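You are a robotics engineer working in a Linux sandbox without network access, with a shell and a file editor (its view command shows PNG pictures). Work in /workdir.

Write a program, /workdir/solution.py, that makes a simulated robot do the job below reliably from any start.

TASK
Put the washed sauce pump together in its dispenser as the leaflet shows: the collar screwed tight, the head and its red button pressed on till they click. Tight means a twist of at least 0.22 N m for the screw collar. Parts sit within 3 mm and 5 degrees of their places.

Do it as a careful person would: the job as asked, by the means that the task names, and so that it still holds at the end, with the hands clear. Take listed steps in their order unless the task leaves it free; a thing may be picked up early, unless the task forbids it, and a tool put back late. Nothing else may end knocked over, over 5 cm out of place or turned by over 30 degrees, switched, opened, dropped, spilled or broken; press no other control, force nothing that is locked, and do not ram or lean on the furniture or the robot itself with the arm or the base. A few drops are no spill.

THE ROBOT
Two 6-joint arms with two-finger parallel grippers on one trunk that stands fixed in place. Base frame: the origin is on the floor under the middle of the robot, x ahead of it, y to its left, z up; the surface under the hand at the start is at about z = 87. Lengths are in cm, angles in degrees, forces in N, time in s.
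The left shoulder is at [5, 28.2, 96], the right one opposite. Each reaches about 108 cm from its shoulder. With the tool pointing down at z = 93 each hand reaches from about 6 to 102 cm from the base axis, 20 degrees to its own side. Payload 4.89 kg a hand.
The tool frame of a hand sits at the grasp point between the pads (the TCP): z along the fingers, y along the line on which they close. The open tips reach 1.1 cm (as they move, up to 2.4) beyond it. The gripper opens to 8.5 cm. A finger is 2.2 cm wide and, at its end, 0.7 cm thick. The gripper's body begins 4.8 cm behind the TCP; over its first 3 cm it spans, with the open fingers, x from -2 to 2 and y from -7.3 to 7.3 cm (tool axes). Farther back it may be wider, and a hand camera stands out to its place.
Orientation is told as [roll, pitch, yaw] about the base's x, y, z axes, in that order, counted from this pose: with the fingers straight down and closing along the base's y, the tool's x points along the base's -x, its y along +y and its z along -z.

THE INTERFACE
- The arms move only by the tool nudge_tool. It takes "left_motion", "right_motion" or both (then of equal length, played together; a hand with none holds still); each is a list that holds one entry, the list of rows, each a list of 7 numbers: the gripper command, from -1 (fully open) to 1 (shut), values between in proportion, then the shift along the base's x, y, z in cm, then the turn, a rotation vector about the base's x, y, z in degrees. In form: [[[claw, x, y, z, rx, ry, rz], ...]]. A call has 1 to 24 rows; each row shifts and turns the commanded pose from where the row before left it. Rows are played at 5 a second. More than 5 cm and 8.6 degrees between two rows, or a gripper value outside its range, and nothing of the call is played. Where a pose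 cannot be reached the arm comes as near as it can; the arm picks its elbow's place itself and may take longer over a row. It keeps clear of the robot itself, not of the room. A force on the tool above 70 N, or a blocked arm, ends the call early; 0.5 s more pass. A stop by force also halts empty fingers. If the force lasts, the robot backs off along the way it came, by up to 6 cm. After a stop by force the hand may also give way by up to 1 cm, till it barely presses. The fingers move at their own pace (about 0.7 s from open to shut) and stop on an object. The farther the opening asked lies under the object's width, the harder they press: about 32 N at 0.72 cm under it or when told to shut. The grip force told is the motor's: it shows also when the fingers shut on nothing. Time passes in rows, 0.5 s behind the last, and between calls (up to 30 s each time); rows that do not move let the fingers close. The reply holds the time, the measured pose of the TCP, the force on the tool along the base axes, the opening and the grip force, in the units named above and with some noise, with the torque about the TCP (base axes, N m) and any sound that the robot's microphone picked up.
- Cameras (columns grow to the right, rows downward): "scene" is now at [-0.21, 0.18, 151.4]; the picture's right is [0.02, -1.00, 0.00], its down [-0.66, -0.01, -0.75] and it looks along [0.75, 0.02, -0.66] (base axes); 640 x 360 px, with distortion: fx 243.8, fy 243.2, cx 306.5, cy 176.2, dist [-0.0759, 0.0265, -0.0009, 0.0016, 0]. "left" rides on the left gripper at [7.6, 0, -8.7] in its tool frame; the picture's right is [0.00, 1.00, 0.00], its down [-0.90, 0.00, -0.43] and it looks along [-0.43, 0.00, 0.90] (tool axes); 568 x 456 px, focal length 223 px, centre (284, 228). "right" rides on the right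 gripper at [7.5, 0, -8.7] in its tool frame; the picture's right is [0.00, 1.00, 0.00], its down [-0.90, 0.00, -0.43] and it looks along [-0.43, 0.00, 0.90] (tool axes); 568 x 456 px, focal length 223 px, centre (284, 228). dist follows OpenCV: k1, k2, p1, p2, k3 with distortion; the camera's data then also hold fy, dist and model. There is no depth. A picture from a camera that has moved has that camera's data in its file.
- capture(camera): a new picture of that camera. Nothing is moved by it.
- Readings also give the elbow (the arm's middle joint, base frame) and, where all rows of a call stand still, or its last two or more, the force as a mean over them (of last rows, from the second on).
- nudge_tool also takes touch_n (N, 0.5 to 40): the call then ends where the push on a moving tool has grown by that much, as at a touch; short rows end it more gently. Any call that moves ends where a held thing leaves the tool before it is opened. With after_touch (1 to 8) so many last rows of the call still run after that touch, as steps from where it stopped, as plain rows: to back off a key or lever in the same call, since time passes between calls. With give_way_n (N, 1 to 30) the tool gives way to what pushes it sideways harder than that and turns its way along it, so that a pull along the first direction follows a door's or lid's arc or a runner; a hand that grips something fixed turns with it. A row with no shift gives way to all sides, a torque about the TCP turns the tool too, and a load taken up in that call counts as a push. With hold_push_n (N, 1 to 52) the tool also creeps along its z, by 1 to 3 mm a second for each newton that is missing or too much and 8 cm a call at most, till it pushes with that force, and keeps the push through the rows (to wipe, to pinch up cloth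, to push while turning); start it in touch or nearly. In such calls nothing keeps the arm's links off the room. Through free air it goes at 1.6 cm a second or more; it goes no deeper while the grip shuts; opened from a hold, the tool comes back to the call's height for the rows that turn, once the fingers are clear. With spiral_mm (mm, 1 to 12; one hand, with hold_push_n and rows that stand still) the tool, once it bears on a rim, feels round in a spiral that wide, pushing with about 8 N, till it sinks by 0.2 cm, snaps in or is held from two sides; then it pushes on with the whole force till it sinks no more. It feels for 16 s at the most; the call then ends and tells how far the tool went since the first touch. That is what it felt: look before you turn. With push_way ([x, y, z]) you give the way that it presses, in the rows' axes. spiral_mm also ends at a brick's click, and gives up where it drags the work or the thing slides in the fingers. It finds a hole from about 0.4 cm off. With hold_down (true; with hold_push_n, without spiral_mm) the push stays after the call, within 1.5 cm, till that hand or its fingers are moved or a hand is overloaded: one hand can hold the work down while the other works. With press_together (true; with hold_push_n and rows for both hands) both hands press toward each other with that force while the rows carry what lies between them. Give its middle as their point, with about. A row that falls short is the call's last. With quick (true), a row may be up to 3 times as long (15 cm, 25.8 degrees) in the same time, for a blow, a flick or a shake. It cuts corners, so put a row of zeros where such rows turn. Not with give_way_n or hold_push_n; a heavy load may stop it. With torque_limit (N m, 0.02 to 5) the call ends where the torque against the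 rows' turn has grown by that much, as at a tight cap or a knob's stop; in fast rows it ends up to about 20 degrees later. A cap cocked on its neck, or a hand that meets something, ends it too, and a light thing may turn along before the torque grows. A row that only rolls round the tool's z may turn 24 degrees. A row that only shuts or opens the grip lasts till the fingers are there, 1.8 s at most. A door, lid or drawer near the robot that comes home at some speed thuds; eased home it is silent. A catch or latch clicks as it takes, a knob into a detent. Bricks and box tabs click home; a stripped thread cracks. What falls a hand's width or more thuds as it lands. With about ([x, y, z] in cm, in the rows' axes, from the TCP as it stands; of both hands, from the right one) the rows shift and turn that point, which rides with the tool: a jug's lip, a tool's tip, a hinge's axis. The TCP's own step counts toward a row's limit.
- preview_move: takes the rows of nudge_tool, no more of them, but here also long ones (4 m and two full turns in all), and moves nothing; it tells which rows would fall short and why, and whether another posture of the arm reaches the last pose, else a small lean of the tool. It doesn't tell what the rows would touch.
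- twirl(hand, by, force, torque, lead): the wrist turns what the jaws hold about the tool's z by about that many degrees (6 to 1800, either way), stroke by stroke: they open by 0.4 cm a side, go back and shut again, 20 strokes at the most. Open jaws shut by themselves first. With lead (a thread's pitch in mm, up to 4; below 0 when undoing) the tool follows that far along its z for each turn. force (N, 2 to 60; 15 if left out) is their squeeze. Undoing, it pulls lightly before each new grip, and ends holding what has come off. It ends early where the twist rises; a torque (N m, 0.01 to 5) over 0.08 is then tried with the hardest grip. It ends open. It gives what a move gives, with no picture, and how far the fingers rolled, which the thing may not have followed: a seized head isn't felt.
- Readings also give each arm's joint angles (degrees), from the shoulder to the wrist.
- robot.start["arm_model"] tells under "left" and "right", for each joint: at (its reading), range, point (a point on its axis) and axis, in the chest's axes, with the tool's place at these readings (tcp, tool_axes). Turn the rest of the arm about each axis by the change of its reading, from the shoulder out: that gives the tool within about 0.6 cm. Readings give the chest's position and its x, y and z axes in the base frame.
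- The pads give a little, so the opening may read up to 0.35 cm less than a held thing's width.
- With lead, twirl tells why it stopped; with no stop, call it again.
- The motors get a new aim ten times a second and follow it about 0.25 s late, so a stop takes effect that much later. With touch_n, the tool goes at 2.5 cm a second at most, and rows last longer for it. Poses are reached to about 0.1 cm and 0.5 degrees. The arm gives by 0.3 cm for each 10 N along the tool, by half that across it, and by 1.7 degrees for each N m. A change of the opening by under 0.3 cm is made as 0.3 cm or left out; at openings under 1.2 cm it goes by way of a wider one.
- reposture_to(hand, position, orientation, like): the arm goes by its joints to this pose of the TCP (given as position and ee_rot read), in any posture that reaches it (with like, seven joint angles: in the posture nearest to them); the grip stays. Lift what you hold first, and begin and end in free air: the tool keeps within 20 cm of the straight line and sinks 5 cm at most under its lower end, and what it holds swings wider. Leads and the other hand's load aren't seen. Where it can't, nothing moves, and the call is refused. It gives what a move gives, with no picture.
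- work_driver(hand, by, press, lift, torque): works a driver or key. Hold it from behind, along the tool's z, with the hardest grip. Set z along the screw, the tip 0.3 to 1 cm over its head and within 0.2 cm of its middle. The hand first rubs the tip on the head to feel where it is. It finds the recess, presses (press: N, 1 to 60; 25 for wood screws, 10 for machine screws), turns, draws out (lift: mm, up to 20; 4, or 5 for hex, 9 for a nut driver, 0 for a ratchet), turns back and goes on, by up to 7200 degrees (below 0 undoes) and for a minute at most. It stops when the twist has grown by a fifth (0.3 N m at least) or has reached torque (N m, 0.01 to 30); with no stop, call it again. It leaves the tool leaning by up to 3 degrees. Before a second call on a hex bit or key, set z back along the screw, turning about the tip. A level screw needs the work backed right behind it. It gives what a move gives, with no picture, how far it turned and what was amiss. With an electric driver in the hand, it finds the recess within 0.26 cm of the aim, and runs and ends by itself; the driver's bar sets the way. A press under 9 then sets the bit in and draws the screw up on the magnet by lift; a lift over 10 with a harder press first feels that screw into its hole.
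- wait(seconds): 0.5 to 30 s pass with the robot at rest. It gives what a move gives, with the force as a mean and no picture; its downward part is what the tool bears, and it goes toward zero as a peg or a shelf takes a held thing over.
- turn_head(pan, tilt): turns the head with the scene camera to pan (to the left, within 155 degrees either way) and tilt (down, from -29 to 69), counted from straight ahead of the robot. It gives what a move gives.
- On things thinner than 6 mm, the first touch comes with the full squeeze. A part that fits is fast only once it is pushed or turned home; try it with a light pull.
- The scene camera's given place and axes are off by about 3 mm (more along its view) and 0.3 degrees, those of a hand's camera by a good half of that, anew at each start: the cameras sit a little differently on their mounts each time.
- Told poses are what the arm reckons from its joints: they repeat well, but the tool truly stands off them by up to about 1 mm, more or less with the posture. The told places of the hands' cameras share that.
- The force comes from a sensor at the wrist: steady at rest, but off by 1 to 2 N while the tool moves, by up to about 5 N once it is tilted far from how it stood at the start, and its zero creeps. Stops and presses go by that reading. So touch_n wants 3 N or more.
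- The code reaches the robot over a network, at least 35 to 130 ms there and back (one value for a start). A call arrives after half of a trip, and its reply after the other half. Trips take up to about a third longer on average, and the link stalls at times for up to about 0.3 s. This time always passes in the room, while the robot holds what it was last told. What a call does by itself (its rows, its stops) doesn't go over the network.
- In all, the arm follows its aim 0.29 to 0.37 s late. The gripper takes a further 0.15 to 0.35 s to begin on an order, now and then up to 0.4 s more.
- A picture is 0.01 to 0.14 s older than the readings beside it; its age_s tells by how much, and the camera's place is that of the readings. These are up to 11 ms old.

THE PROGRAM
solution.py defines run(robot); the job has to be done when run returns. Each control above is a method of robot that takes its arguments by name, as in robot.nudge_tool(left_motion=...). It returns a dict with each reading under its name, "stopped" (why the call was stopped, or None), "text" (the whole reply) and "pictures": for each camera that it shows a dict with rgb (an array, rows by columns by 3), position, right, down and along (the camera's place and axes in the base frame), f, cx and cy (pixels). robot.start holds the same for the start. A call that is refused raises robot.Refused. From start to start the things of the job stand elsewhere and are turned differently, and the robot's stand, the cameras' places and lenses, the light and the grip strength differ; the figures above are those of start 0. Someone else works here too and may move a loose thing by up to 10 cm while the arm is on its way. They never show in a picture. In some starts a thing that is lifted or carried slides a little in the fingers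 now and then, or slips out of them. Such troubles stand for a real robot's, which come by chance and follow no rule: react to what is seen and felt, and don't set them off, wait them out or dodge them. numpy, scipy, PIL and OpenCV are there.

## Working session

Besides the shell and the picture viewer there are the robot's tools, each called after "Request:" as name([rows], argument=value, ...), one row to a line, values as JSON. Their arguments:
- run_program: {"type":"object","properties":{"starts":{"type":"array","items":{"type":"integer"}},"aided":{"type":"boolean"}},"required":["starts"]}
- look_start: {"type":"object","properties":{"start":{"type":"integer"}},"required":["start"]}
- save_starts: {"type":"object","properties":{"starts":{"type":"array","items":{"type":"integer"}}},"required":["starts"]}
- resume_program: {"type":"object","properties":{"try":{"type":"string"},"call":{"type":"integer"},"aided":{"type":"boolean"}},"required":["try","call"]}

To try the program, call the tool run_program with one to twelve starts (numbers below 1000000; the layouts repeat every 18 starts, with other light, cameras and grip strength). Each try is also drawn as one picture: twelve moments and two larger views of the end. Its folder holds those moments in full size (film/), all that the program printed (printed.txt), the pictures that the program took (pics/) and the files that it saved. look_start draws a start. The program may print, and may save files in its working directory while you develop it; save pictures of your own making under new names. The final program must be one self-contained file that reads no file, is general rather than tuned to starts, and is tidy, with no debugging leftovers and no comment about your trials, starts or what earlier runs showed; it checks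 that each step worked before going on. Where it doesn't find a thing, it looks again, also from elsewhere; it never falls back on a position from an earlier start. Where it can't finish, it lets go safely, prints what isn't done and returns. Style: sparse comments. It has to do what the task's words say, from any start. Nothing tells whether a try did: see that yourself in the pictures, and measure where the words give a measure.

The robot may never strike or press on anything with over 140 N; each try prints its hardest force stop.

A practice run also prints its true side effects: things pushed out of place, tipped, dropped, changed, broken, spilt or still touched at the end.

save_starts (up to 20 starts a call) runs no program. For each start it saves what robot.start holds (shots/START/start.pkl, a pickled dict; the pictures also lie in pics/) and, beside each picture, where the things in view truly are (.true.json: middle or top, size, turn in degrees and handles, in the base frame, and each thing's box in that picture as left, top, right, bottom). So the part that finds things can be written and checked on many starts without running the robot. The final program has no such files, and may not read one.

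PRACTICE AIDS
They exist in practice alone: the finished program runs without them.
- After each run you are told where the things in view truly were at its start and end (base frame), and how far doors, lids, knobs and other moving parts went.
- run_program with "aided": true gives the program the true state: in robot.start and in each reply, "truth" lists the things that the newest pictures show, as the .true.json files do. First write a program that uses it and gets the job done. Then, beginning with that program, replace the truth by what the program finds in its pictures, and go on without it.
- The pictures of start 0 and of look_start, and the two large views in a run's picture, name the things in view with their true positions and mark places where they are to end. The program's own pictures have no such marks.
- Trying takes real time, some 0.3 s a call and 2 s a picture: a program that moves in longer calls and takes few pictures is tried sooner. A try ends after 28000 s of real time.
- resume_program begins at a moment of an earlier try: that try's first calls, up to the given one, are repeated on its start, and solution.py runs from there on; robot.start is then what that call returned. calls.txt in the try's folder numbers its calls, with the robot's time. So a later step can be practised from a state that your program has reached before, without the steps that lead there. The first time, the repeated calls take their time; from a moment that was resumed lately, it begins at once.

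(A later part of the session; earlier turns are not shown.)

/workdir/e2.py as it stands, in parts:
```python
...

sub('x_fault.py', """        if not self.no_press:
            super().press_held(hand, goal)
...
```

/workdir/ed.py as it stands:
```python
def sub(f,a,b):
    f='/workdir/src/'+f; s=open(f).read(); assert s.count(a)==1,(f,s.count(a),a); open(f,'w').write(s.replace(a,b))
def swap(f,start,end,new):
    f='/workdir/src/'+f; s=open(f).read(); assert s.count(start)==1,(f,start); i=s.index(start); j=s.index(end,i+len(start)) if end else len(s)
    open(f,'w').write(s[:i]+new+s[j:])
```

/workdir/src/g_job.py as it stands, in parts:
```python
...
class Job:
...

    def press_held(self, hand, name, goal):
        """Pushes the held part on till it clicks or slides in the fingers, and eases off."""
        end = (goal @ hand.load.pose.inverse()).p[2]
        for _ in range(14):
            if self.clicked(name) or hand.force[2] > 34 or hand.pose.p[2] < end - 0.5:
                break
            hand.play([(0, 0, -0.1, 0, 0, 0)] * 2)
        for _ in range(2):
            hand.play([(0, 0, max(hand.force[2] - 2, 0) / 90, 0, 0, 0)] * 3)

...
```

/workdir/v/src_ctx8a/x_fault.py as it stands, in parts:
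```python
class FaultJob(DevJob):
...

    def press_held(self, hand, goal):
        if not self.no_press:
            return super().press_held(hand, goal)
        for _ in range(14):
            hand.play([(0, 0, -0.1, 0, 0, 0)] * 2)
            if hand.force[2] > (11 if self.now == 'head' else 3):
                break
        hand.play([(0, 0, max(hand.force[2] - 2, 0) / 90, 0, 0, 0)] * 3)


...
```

```bash
cd /workdir; python3 - <<'EOF'
from ed import *
sub('x_fault.py','def press_held(self, hand, goal):','def press_held(self, hand, name, goal):')
sub('x_fault.py','super().press_held(hand, goal)','super().press_held(hand, name, goal)')
EOF
cat > src/x_cfg.py <<'EOF'


SEED = 5
P_DROP = {'*': 0.0}
P_SKEW = 0.0
P_PRESS = 1.0
P_COCK = 0
EOF
./dev.sh x_fault.py x_cfg.py
```

```text
(no output)
```

Request:
run_program(starts=[267,268,269,270,271,275], aided=false)

```text
start 267: the program ran to its end; ended at 1012 s after 430 calls; force stops 0; side effects: none; picture: runs/050_start267/film.png
truly, at the start (base frame, cm): neck gasket middle [56.5, 15.5, 88.7], turned -90.0 degrees; pump barrel middle [65.0, 15.5, 92.7], turned -90.0 degrees; valve ball middle [69.7, 24.4, 88.6], turned 146.0 degrees; return spring middle [43.7, 16.0, 88.0], turned 90.0 degrees; pump plunger middle [65.0, -14.5, 92.5], turned -90.0 degrees; guide bush middle [54.6, -9.7, 88.7], turned -100.0 degrees; portion ring middle [67.8, -33.1, 87.6], turned -77.0 degrees; screw collar middle [56.5, -19.3, 90.1], turned -90.0 degrees; pump head middle [66.6, -23.9, 89.3], turned 23.0 degrees; push button middle [48.4, 9.8, 88.5], turned -107.0 degrees; sanitiser spray trigger middle [76.8, -33.7, 109.5], turned to -0.0 degrees (shut 0.0, open 20.0); sauce dispenser middle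 [56.0, -0.5, 93.4], turned -90.0 degrees; sauce pump parts board middle [59.0, -0.5, 88.6], turned -90.0 degrees; sanitiser spray middle [80.0, -35.5, 100.5], turned -30.0 degrees; detergent pump head middle [92.5, -17.5, 134.3], slid to -0.0 (shut 0.0, open 1.8)
truly, at the end (base frame, cm): portion ring middle [55.9, -0.5, 102.9], turned -35.0 degrees; screw collar middle [56.0, -0.5, 100.0], turned -78.0 degrees; pump head middle [55.9, -3.2, 107.5], turned -90.0 degrees; push button middle [55.9, -0.5, 109.2], turned -114.0 degrees; dish cloth middle [61.0, -54.5, 87.1], its own corners [[49.1, -42.7, 87.4], [49.1, -66.4, 87.2], [72.9, -66.4, 87.1], [72.9, -42.6, 87.3]], 100% lying open; dinner plate middle [61.0, 60.5, 88.2], turned 180.0 degrees; sanitiser spray trigger middle [76.8, -33.7, 109.5], turned to -0.0 degrees (shut 0.0, open 20.0)
truly, parts that move: sanitiser spray trigger turns from 0 (shut) to 20 (open) degrees: -0 at the start, -0 to -0 on the way, -0 at the end; detergent pump head slides from 0 (shut) to 18 (open) mm: -0 at the start, -0 to -0 on the way, -0 at the end
ring: it slipped out of the fingers
  (call 276)
Done.

start 268: the program ran to its end; ended at 1013 s after 437 calls; force stops 0; side effects: none; picture: runs/050_start268/film.png
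truly, at the start (base frame, cm): neck gasket middle [66.5, 10.5, 88.7], turned -90.0 degrees; pump barrel middle [75.0, 10.5, 92.7], turned -90.0 degrees; valve ball middle [71.1, 20.5, 88.6], turned 142.0 degrees; return spring middle [60.6, 15.4, 90.0], turned 13.0 degrees; pump plunger middle [75.0, -19.5, 92.5], turned -90.0 degrees; guide bush middle [79.8, 0.4, 88.7], turned 33.0 degrees; portion ring middle [76.2, -37.3, 87.6], turned 14.0 degrees; screw collar middle [66.9, -20.9, 90.1], turned 44.0 degrees; pump head middle [76.7, -27.9, 89.3], turned 28.0 degrees; push button middle [57.6, 5.2, 88.5], turned 165.0 degrees; sanitiser spray trigger middle [86.8, -38.7, 109.5], turned to -0.0 degrees (shut 0.0, open 20.0); sauce dispenser middle [66.0, -5.5, 93.4], turned -90.0 degrees; sauce pump parts board middle [69.0, -5.5, 88.6], turned -90.0 degrees; dish cloth middle [71.0, -59.5, 87.1], its own corners [[59.1, -47.7, 87.4], [59.1, -71.4, 87.2], [82.9, -71.4, 87.1], [82.9, -47.6, 87.3]], 100% lying open; sanitiser spray middle [90.0, -40.5, 100.5], turned -30.0 degrees
truly, at the end (base frame, cm): portion ring middle [66.0, -5.5, 102.9], turned 102.0 degrees; screw collar middle [66.0, -5.5, 100.0], turned 59.0 degrees; pump head middle [66.0, -8.2, 107.5], turned -90.0 degrees; push button middle [66.0, -5.5, 109.2], turned 160.0 degrees
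truly, parts that move: sanitiser spray trigger turns from 0 (shut) to 20 (open) degrees: -0 at the start, -0 to -0 on the way, -0 at the end; detergent pump head slides from 0 (shut) to 18 (open) mm: -0 at the start, -0 to -0 on the way, -0 at the end
collar: it is no longer where it was seen
  (call 210)
Done.

start 269: the program ran to its end; ended at 1010 s after 435 calls; force stops 0; side effects: none; picture: runs/050_start269/film.png
truly, at the start (base frame, cm): neck gasket middle [61.5, 15.5, 88.7], turned -90.0 degrees; pump barrel middle [69.9, 12.0, 92.7], turned -123.0 degrees; valve ball middle [68.9, 20.1, 88.6], turned 99.0 degrees; return spring middle [52.5, 26.7, 90.0], turned -121.0 degrees; pump plunger middle [70.0, -14.5, 92.5], turned -90.0 degrees; guide bush middle [61.5, -11.5, 88.8], turned -90.0 degrees; portion ring middle [70.3, -29.3, 88.4], turned -48.0 degrees; screw collar middle [71.9, -2.4, 90.1], turned -100.0 degrees; pump head middle [52.9, -15.8, 89.3], turned -87.0 degrees; push button middle [58.2, 9.6, 88.5], turned -174.0 degrees; sauce dispenser middle [61.0, -0.5, 93.4], turned -90.0 degrees; sauce pump parts board middle [64.0, -0.5, 88.6], turned -90.0 degrees; striped glass cloth middle [91.6, 39.8, 120.9], its own corners [[101.3, 43.2, 118.6], [96.8, 29.4, 119.2], [96.8, 30.2, 121.6], [78.7, 50.9, 122.2]], 25% lying open; sanitiser spray middle [85.0, -35.5, 100.5], turned -30.0 degrees
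truly, at the end (base frame, cm): portion ring middle [61.0, -0.6, 102.9], turned -17.0 degrees; screw collar middle [61.0, -0.5, 100.0], turned -104.0 degrees; pump head middle [61.0, -3.3, 107.5], turned -90.0 degrees; push button middle [61.0, -0.6, 109.2], turned -109.0 degrees; dish cloth middle [66.0, -54.5, 87.1], its own corners [[54.1, -42.7, 87.4], [54.1, -66.4, 87.2], [77.9, -66.4, 87.1], [77.9, -42.6, 87.3]], 100% lying open; dinner plate middle [66.0, 60.5, 88.2], turned 180.0 degrees
truly, parts that move: sanitiser spray trigger turns from 0 (shut) to 20 (open) degrees: -0 at the start, -0 to -0 on the way, -0 at the end; detergent pump head slides from 0 (shut) to 18 (open) mm: -0 at the start, -0 to -0 on the way, -0 at the end
button: the fingers did not close on it
  (call 370)
button: it is no longer where it was seen
  (call 378)
Done.

start 270: the program ran to its end; ended at 1075 s after 450 calls; force stops 0; side effects: none; picture: runs/050_start270/film.png
truly, at the start (base frame, cm): neck gasket middle [66.5, 20.5, 88.7], turned -90.0 degrees; pump barrel middle [75.9, 5.9, 92.7], turned 170.0 degrees; valve ball middle [55.6, 25.8, 87.8], turned 91.0 degrees; return spring middle [83.3, 18.2, 88.0], turned 93.0 degrees; pump plunger middle [75.0, -9.5, 92.5], turned -90.0 degrees; portion ring middle [71.1, -29.7, 87.6], turned -162.0 degrees; screw collar middle [64.9, -12.1, 90.1], turned 171.0 degrees; pump head middle [82.2, -15.4, 88.8], turned 86.0 degrees; push button middle [57.3, 15.7, 88.5], turned -125.0 degrees; sanitiser spray trigger middle [86.8, -28.7, 109.5], turned to -0.0 degrees (shut 0.0, open 20.0); sauce dispenser middle [66.0, 4.5, 93.4], turned -90.0 degrees; sauce pump parts board middle [69.0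, 4.5, 88.6], turned -90.0 degrees
truly, at the end (base frame, cm): portion ring middle [66.1, 4.5, 102.9], turned -129.0 degrees; screw collar middle [66.1, 4.5, 100.0], turned 163.0 degrees; pump head middle [66.1, 1.9, 107.5], turned -90.0 degrees; push button middle [66.1, 4.5, 109.2], turned -127.0 degrees
truly, parts that move: sanitiser spray trigger turns from 0 (shut) to 20 (open) degrees: -0 at the start, -0 to -0 on the way, -0 at the end; detergent pump head slides from 0 (shut) to 18 (open) mm: -0 at the start, -0 to -0 on the way, -0 at the end
Done.

start 271: the program ran to its end; ended at 1006 s after 420 calls; force stops 0; side effects: none; picture: runs/050_start271/film.png
truly, at the start (base frame, cm): neck gasket middle [56.5, 15.5, 88.7], turned -90.0 degrees; pump barrel middle [65.0, 15.5, 92.7], turned -90.0 degrees; valve ball middle [50.3, 14.0, 88.6], turned -155.0 degrees; return spring middle [73.4, 22.9, 88.0], turned 89.0 degrees; pump plunger middle [65.0, -14.5, 92.5], turned -90.0 degrees; guide bush middle [70.4, -9.9, 88.7], turned -169.0 degrees; portion ring middle [74.5, -27.1, 87.6], turned -102.0 degrees; screw collar middle [56.5, -19.3, 90.1], turned -90.0 degrees; pump head middle [65.0, -23.7, 89.7], turned -90.0 degrees; push button middle [46.3, 1.6, 88.2], turned 103.0 degrees; sanitiser spray trigger middle [76.8, -33.7, 109.5], turned to -0.0 degrees (shut 0.0, open 20.0); striped glass cloth middle [86.6, 39.8, 120.9], its own corners [[96.3, 43.2, 118.6], [91.8, 29.4, 119.2], [91.8, 30.2, 121.6], [73.7, 50.9, 122.2]], 25% lying open; sauce dispenser middle [56.0, -0.5, 93.4], turned -90.0 degrees; sanitiser spray middle [80.0, -35.5, 100.5], turned -30.0 degrees; sauce pump leaflet middle [85.9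, 6.8, 100.3], turned -90.0 degrees; sauce pump parts board middle [59.0, -0.5, 88.6], turned -90.0 degrees
truly, at the end (base frame, cm): portion ring middle [56.0, -0.6, 102.9], turned 29.0 degrees; screw collar middle [56.0, -0.5, 100.0], turned -83.0 degrees; pump head middle [56.0, -3.3, 107.5], turned -90.0 degrees; push button middle [56.0, -0.6, 109.0], turned 104.0 degrees; dish cloth middle [61.0, -54.5, 87.1], its own corners [[49.1, -42.7, 87.4], [49.1, -66.4, 87.2], [72.9, -66.4, 87.1], [72.9, -42.6, 87.3]], 100% lying open; dinner plate middle [61.0, 60.5, 88.2], turned 180.0 degrees; sanitiser spray trigger middle [76.8, -33.7, 109.5], turned to -0.0 degrees (shut 0.0, open 20.0)
truly, parts that move: sanitiser spray trigger turns from 0 (shut) to 20 (open) degrees: -0 at the start, -0 to -0 on the way, -0 at the end; detergent pump head slides from 0 (shut) to 18 (open) mm: -0 at the start, -0 to -0 on the way, -0 at the end
Done.

start 275: the program ran to its end; ended at 1178 s after 468 calls; force stops 0; side effects: none; picture: runs/050_start275/film.png
truly, at the start (base frame, cm): neck gasket middle [71.5, 5.5, 88.7], turned -90.0 degrees; pump barrel middle [77.7, 2.9, 92.7], turned -99.0 degrees; valve ball middle [63.3, 14.5, 88.6], turned -42.0 degrees; return spring middle [59.7, 5.8, 88.0], turned -90.0 degrees; pump plunger middle [80.0, -24.5, 92.5], turned -90.0 degrees; guide bush middle [89.9, -7.6, 87.9], turned -78.0 degrees; portion ring middle [66.4, -34.9, 88.4], turned -177.0 degrees; screw collar middle [68.4, -28.6, 90.1], turned 82.0 degrees; pump head middle [80.0, -33.7, 89.7], turned -90.0 degrees; push button middle [62.6, -0.9, 88.5], turned -119.0 degrees
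truly, at the end (base frame, cm): neck gasket middle [71.0, -10.4, 99.0], turned -70.0 degrees; pump barrel middle [71.0, -10.4, 95.9], turned -107.0 degrees; guide bush middle [71.0, -10.4, 100.9], turned 62.0 degrees; portion ring middle [71.1, -10.4, 102.9], turned -152.0 degrees; screw collar middle [71.0, -10.5, 100.0], turned 79.0 degrees; pump head middle [71.0, -13.1, 107.5], turned -91.0 degrees; push button middle [71.0, -10.4, 109.2], turned -100.0 degrees
truly, parts that move: sanitiser spray trigger turns from 0 (shut) to 20 (open) degrees: -0 at the start, -0 to -0 on the way, -0 at the end; detergent pump head slides from 0 (shut) to 18 (open) mm: -0 at the start, -0 to -0 on the way, -0 at the end
bush: it is no longer where it was seen
  (call 187)
Done.
```

```bash
cd /workdir; for s in 267 268 271; do echo "### $s"; awk '/== fit head/{p=1} p' runs/050_start$s/log.txt | grep -v 'circle>go\|go>park\|find_label\|close_in\|pick_up\|line_up\|track\|plan\|dispenser\|put_on' | cut -c1-170; done
```

```text
### 267
== fit head call 317
  label 179.97888983260884 board -0.021110167391154813
  load head m 0.25>0.42 before  after  w 3.4 disp 0.63
  STOP head 0.82
      343 t828 fit>press_held r [ 55.98  -0.38 109.9 ] [ -0.   0. -79.] w 3.4 F [-1.3 -1.   4.6] Tz 0.01  
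      344 t829 fit>press_held r [ 55.97  -0.39 109.83] [ -0.   0. -79.] w 3.4 F [-0.7 -0.8  6.8] Tz 0.01  
      345 t830 fit>press_held r [ 55.95  -0.39 109.58] [ -0.   0. -79.] w 3.4 F [-0.8 -0.8  6.5] Tz 0.02  
      346 t831 fit>press_held r [ 55.97  -0.38 109.51] [ -0.   0. -79.] w 3.4 F [-0.7 -0.9  9.1] Tz 0.02  
      347 t832 fit>press_held r [ 55.94  -0.37 109.46] [ -0.   0. -79.] w 3.4 F [-1.  -1.2 13.2] Tz 0.02  
      348 t833 fit>press_held r [ 55.97  -0.39 109.47] [ -0.   0. -79.] w 3.4 F [-0.9 -0.7  5.9] Tz 0.02  
      349 t836 let_go>grip r [ 55.96  -0.4  109.5 ] [ -0.   0. -79.] w 4.29 F [-0.5 -0.3  0.9] Tz 0.02  
      350 t837 fit>let_go r [ 56.03  -0.36 113.79] [ -0.   0. -79.] w 4.29 F [-0.1  0.2  0.1] Tz 0.01  
  sits head True [-0.13 -0.09  0.47] tilt 1.0 yaw -79.9 | 
== press head call 356
      357 t852 press>go r [ 55.84  -0.5  112.72] [ -0.   0. 100.] w 1.35 F [ 0.  -0.2  0.8] Tz 0.01  
      358 t855 _run_code>press r [ 55.87  -0.45 111.35] [ -0.   0. 100.] w 1.35 F [-0.2  0.2  2.2] Tz 0.02 TOUCH 
      359 t857 _run_code>press r [ 55.87  -0.49 110.73] [ -1.  -0. 100.] w 1.39 F [-0.7  0.4 32.3] Tz 0.01  ['heard: snap']
      360 t859 _run_code>press r [ 55.78  -0.53 113.6 ] [  0.   0. 100.] w 1.35 F [ 0.3 -0.2  0.7] Tz 0.0  
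  sits head True [-0.15 -0.09 -0.05] tilt 1.0 yaw -79.9 | 
== aim head call 366
      367 t877 aim>go r [ 55.9   -0.47 113.73] [ 0. -0. 79.] w 5.41 F [-0.2 -0.1  0.6] Tz 0.02  
      368 t879 aim>go r [ 55.91  -0.46 113.73] [  0.  -0. 100.] w 5.41 F [ 0.1 -0.1  0.4] Tz -0.01  
      369 t882 _run_code>aim r [ 55.77  -0.6  109.16] [  0.  -0. 100.] w 5.41 F [-0.1 -0.3  0.4] Tz 0.0  
      370 t884 aim>grip r [ 55.77  -0.6  109.2 ] [  0.  -0. 100.] w 3.4 F [-0.3 -0.6  0.8] Tz 0.01  
      371 t886 _run_code>aim r [ 55.77  -0.61 109.2 ] [ 0.  0. 90.] w 3.4 F [-0.2 -0.1  0.8] Tz 0.01  
      372 t887 let_go>grip r [ 55.77  -0.61 109.2 ] [ 0.  0. 90.] w 4.29 F [-0.1  0.   0.9] Tz 0.03  
      373 t889 aim>let_go r [ 55.76  -0.61 113.63] [ 0.  0. 90.] w 4.29 F [-0.1 -0.4  0.4] Tz 0.01  
  sits head True [-0.09 -0.12 -0.05] tilt 1.4 yaw -90.0 | 
== fit button call 379
  load button m 0.41>0.49 before  after  w 2.97 disp 0.45
  STOP button 0.10
      405 t962 fit>press_held l [ 55.86  -0.46 111.12] [ -0.  -0. -30.] w 2.97 F [ 0.4 -0.2  4.9] Tz 0.0  
      406 t964 fit>press_held l [ 55.86  -0.46 111.12] [ -0.  -0. -30.] w 2.97 F [ 0.5 -0.1  3.5] Tz 0.0  
      407 t966 let_go>grip l [ 55.88  -0.45 111.01] [ -0.  -0. -30.] w 3.89 F [0.2 0.6 0. ] Tz 0.0  ['heard: snap']
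      408 t967 fit>let_go l [ 55.83  -0.45 115.51] [ -0.  -0. -30.] w 3.89 F [ 0.5  0.4 -0.2] Tz -0.01  
  sits button True [-0.09 -0.01  0.12] tilt 1.9 yaw 5.6 | 
== press button call 414
== check head call 414
  sits head True [-0.1  -0.12 -0.05] tilt 0.6 yaw -89.9 | 
  label 179.97888983260884 board -0.021110167391154813
== withdraw hands call 428
      429 t1011 withdraw>park l [ 37.89  47.98 120.03] [-0. -0. 35.] w 8.51 F [0.  0.6 0.3] Tz -0.01  
      430 t1012 withdraw>park l [ 37.9   47.97 120.02] [ 0. -0. 35.] w 8.51 F [0.5 0.5 0.2] Tz -0.01  
### 268
== fit head call 322
  label 179.93426378440546 board -0.06573621559454118
  load head m 0.39>0.46 before  after  w 3.36 disp 0.64
  STOP head 0.85
      350 t827 fit>press_held r [ 66.06  -5.47 109.95] [ -1.   0. -82.] w 3.36 F [ 0.2 -0.6  3.7] Tz 0.05  
      351 t828 fit>press_held r [ 66.09  -5.47 109.88] [ -0.   0. -82.] w 3.36 F [ 0.2 -0.8  5.8] Tz 0.05  
      352 t829 fit>press_held r [ 66.1   -5.45 109.78] [ -0.   0. -82.] w 3.36 F [ 0.  -0.7  8.1] Tz 0.06  
      353 t830 fit>press_held r [ 66.13  -5.45 109.58] [ -0.   0. -82.] w 3.36 F [-0.3 -0.7  8.2] Tz 0.05  
      354 t831 fit>press_held r [ 66.14  -5.45 109.52] [ -0.   0. -82.] w 3.36 F [-0.4 -1.  10.9] Tz 0.04  
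      355 t832 fit>press_held r [ 66.09  -5.44 109.47] [ -0.   0. -82.] w 3.36 F [ 0.1 -0.7 13.5] Tz 0.05  
      356 t834 fit>press_held r [ 66.13  -5.44 109.48] [ -0.   0. -82.] w 3.36 F [-0.3 -0.9  6.4] Tz 0.04  
      357 t836 let_go>grip r [ 66.14  -5.44 109.51] [ -1.   0. -82.] w 4.31 F [0.4 0.  0.5] Tz 0.05  
      358 t838 fit>let_go r [ 66.1   -5.44 113.64] [ -1.   0. -82.] w 4.31 F [0.5 0.  0.1] Tz 0.02  
  sits head True [-0.04 -0.07  0.48] tilt 1.2 yaw -96.8 | 
== press head call 364
      365 t853 press>go r [ 66.01  -5.42 112.75] [ 0.  0. 84.] w 1.37 F [ 0.4 -0.3  0.6] Tz 0.06  
      366 t856 _run_code>press r [ 66.03  -5.47 111.33] [ 0.  0. 84.] w 1.37 F [0.5 0.2 1.4] Tz 0.04 TOUCH 
      367 t858 _run_code>press r [ 66.04  -5.42 110.71] [-1. -0. 84.] w 1.37 F [ 0.3 -0.1 33.6] Tz 0.04  ['heard: snap']
      368 t860 _run_code>press r [ 65.94  -5.51 113.5 ] [-0. -0. 84.] w 1.37 F [ 0.5 -0.2 -0.1] Tz 0.03  
  sits head True [-0.02 -0.1  -0.03] tilt 1.0 yaw -96.9 | 
== aim head call 374
      375 t879 aim>go r [ 66.02  -5.36 113.73] [ 0. -0. 69.] w 5.43 F [ 0.8 -0.3  0.1] Tz 0.03  
      376 t880 aim>go r [ 66.02  -5.37 113.8 ] [ 0. -0. 83.] w 5.43 F [ 0.6 -0.2 -0.1] Tz 0.04  
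      377 t884 _run_code>aim r [ 66.02  -5.53 109.25] [-0.  0. 83.] w 5.43 F [ 0.5 -0.1  0.5] Tz 0.04  
      378 t886 aim>grip r [ 66.01  -5.53 109.28] [-0.  0. 83.] w 3.4 F [ 0.4 -0.5  3.1] Tz 0.04  
      379 t887 _run_code>aim r [ 66.01  -5.53 109.28] [-0.  0. 90.] w 3.4 F [ 0.3 -0.4  2.6] Tz 0.06  
      380 t889 let_go>grip r [ 66.01  -5.54 109.2 ] [-0.  0. 90.] w 4.35 F [0.4 0.  0.6] Tz 0.04  
      381 t891 aim>let_go r [ 65.99  -5.56 113.72] [-0.  0. 90.] w 4.35 F [ 0.4  0.3 -0.2] Tz 0.04  
  sits head True [-0.02 -0.1  -0.04] tilt 1.7 yaw -90.2 | 
== fit button call 387
  load button m 0.53>0.55 before  after  w 2.96 disp 0.55
  STOP button 0.10
      412 t962 fit>press_held l [ 66.03  -5.5  111.18] [  0.  -0. -30.] w 2.96 F [-0.2  1.3  5. ] Tz 0.0  
      413 t964 fit>press_held l [ 66.03  -5.5  111.19] [  0.  -0. -30.] w 2.96 F [-0.6  1.4  3.4] Tz 0.01  
      414 t965 let_go>grip l [ 66.04  -5.49 111.09] [  0.  -0. -30.] w 3.84 F [-0.5  1.5  1. ] Tz 0.0  ['heard: snap']
      415 t967 fit>let_go l [ 66.06  -5.52 115.55] [  0.  -0. -30.] w 3.84 F [-0.4  1.5  0.8] Tz -0.02  
  sits button True [-0.04  0.02  0.1 ] tilt 0.7 yaw -0.2 | 
== press button call 421
== check head call 421
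  sits head True [-0.02 -0.08 -0.07] tilt 0.9 yaw -90.2 | 
  label 179.93426378440546 board -0.06573621559454118
== withdraw hands call 435
      436 t1011 withdraw>park l [ 37.98  48.01 119.98] [-0.  0. 35.] w 8.51 F [-0.6  1.3  0.7] Tz 0.02  
      437 t1013 withdraw>park l [ 38.    48.03 119.98] [ 0.  0. 35.] w 8.51 F [-0.6  1.2  0.5] Tz 0.0  
### 271
== fit head call 293
  label -179.90936262267888 board 0.09063737732111801
  load head m 0.19>0.45 before  after  w 3.36 disp 0.60
  STOP head 1.03
      319 t781 fit>press_held r [ 56.18  -0.43 109.73] [-0.  1. 42.] w 3.36 F [0.6 0.1 4.1] Tz -0.03  
      320 t782 fit>press_held r [ 56.17  -0.44 109.63] [-0.  1. 42.] w 3.36 F [ 0.6 -0.1  7. ] Tz -0.02  
      321 t783 fit>press_held r [ 56.18  -0.44 109.42] [-0.  1. 42.] w 3.36 F [ 0.2 -0.1  6.7] Tz -0.03  
      322 t784 fit>press_held r [ 56.18  -0.44 109.38] [-0.  1. 42.] w 3.36 F [0.2 0.  8.5] Tz -0.03  
      323 t785 fit>press_held r [ 56.17  -0.41 109.33] [-0.  1. 42.] w 3.36 F [ 0.  -0.3 11.4] Tz -0.04  
      324 t786 fit>press_held r [ 56.17  -0.41 109.34] [-0.  1. 42.] w 3.36 F [0.6 0.2 6.7] Tz -0.03  
      325 t789 let_go>grip r [ 56.17  -0.42 109.36] [ 0.  2. 42.] w 4.32 F [0.8 0.1 0.4] Tz -0.04  
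      326 t790 fit>let_go r [ 56.25  -0.36 113.53] [-0.  1. 42.] w 4.32 F [ 0.6  0.4 -0.5] Tz -0.05  
  sits head True [-0.08 -0.12  0.52] tilt 1.1 yaw -95.7 | 
== press head call 332
      333 t811 press>go r [ 55.91  -0.65 112.82] [ 0.  0. 78.] w 1.32 F [0.9 0.6 0.4] Tz -0.03  
      334 t812 press>go r [ 55.91  -0.65 112.83] [ 0.  0. 84.] w 1.32 F [0.6 0.2 0.5] Tz -0.02  
      335 t815 _run_code>press r [ 55.92  -0.61 111.38] [ 0.  0. 84.] w 1.32 F [0.9 0.5 1.6] Tz -0.04 TOUCH 
      336 t817 _run_code>press r [ 55.91  -0.59 110.76] [-1. -0. 84.] w 1.36 F [ 0.5  0.3 34.4] Tz -0.04  ['heard: snap']
      337 t819 _run_code>press r [ 55.81  -0.68 113.6 ] [ 0.  0. 84.] w 1.32 F [ 0.7  0.5 -0.1] Tz -0.05  
  sits head True [-0.07 -0.1  -0.01] tilt 1.0 yaw -95.5 | 
== aim head call 343
      344 t838 aim>go r [ 56.1   -0.58 113.76] [ 0.  0. 78.] w 5.4 F [0.7 0.3 0.2] Tz -0.05  
      345 t839 aim>go r [ 56.1   -0.58 113.77] [ 0.  0. 85.] w 5.4 F [0.5 0.6 0.3] Tz -0.05  
      346 t842 _run_code>aim r [ 56.03  -0.71 109.19] [ 0.  0. 85.] w 5.4 F [0.6 0.8 0.5] Tz -0.04  
      347 t845 aim>grip r [ 56.03  -0.71 109.22] [ 0.  0. 85.] w 3.4 F [0.5 0.4 0.5] Tz -0.04  
      348 t846 _run_code>aim r [ 56.03  -0.71 109.22] [ 0.  0. 90.] w 3.4 F [1.  0.5 1. ] Tz -0.03  
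      349 t848 let_go>grip r [ 56.03  -0.71 109.22] [ 0.  0. 90.] w 4.28 F [0.9 0.5 0.7] Tz -0.03  
      350 t850 aim>let_go r [ 55.98  -0.72 113.7 ] [ 0.  0. 90.] w 4.28 F [ 0.5  0.9 -0.1] Tz -0.05  
  sits head True [-0.07 -0.11 -0.05] tilt 1.0 yaw -90.0 | 
== fit button call 356
  load button m 0.42>0.49 before  after  w 3.0 disp 0.53
  STOP button 0.05
      384 t928 fit>press_held l [ 56.03  -0.54 111.2 ] [ -0.  -0. -30.] w 3.0 F [-0.1 -0.4  4. ] Tz 0.02  
      385 t930 fit>press_held l [ 56.03  -0.54 111.2 ] [ -0.  -0. -30.] w 3.0 F [ 0.1 -0.4  4.2] Tz 0.02  
      386 t932 let_go>grip l [ 56.02  -0.54 111.22] [ -0.  -0. -30.] w 3.96 F [ 0.2 -0.4  0.1] Tz 0.02  
      387 t934 fit>let_go l [ 55.97  -0.54 115.57] [ -0.  -0. -30.] w 3.96 F [-0.1  0.  -0.8] Tz 0.0  
  sits button True [-0.07 -0.01  0.13] tilt 0.6 yaw -2.4 | 
== press button call 393
      394 t951 press>go l [ 55.96  -0.54 113.79] [ 0. -0. -2.] w 0.0 F [-0.1 -0.3  0.7] Tz 0.03  
      395 t954 _run_code>press l [ 56.02  -0.59 112.16] [ 0. -0. -2.] w 0.0 F [-0.3  0.1  4.1] Tz 0.03  
      396 t957 _run_code>press l [ 56.02  -0.58 111.97] [-0. -1. -2.] w 0.0 F [-1.2  0.4 35.2] Tz 0.04  ['heard: snap']
      397 t958 _run_code>press l [ 55.91  -0.47 114.79] [ 0. -0. -2.] w 0.0 F [0.2 0.1 0. ] Tz 0.01  
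  sits button True [-0.07 -0.07 -0.01] tilt 0.8 yaw -9.0 | 
== check head call 403
  sits head True [-0.05 -0.05 -0.02] tilt 0.7 yaw -90.1 | 
  label -179.90936262267888 board 0.09063737732111801
== withdraw hands call 418
      419 t1005 withdraw>park l [ 37.96  48.03 120.05] [-0.  0. 35.] w 8.52 F [ 0.4 -0.1  0.3] Tz 0.02  
      420 t1006 withdraw>park l [ 37.96  48.02 120.05] [-0. -0. 35.] w 8.52 F [ 0.1 -0.4  0.4] Tz 0.01  
```

```bash
cd /workdir; ./build.sh a_geometry.py b_parts.py c_vision.py d_motion.py e_scene.py f_plan.py g_job.py; cp solution.py v/solution_clean_ctx8b.py; awk 'length>130' solution.py | wc -l; python3 -m pyflakes solution.py 2>/dev/null; grep -c "truth\|pickle\|open(" solution.py; tail -4 solution.py
```

```text
0
0


def run(robot):
    Job(robot).run()
```

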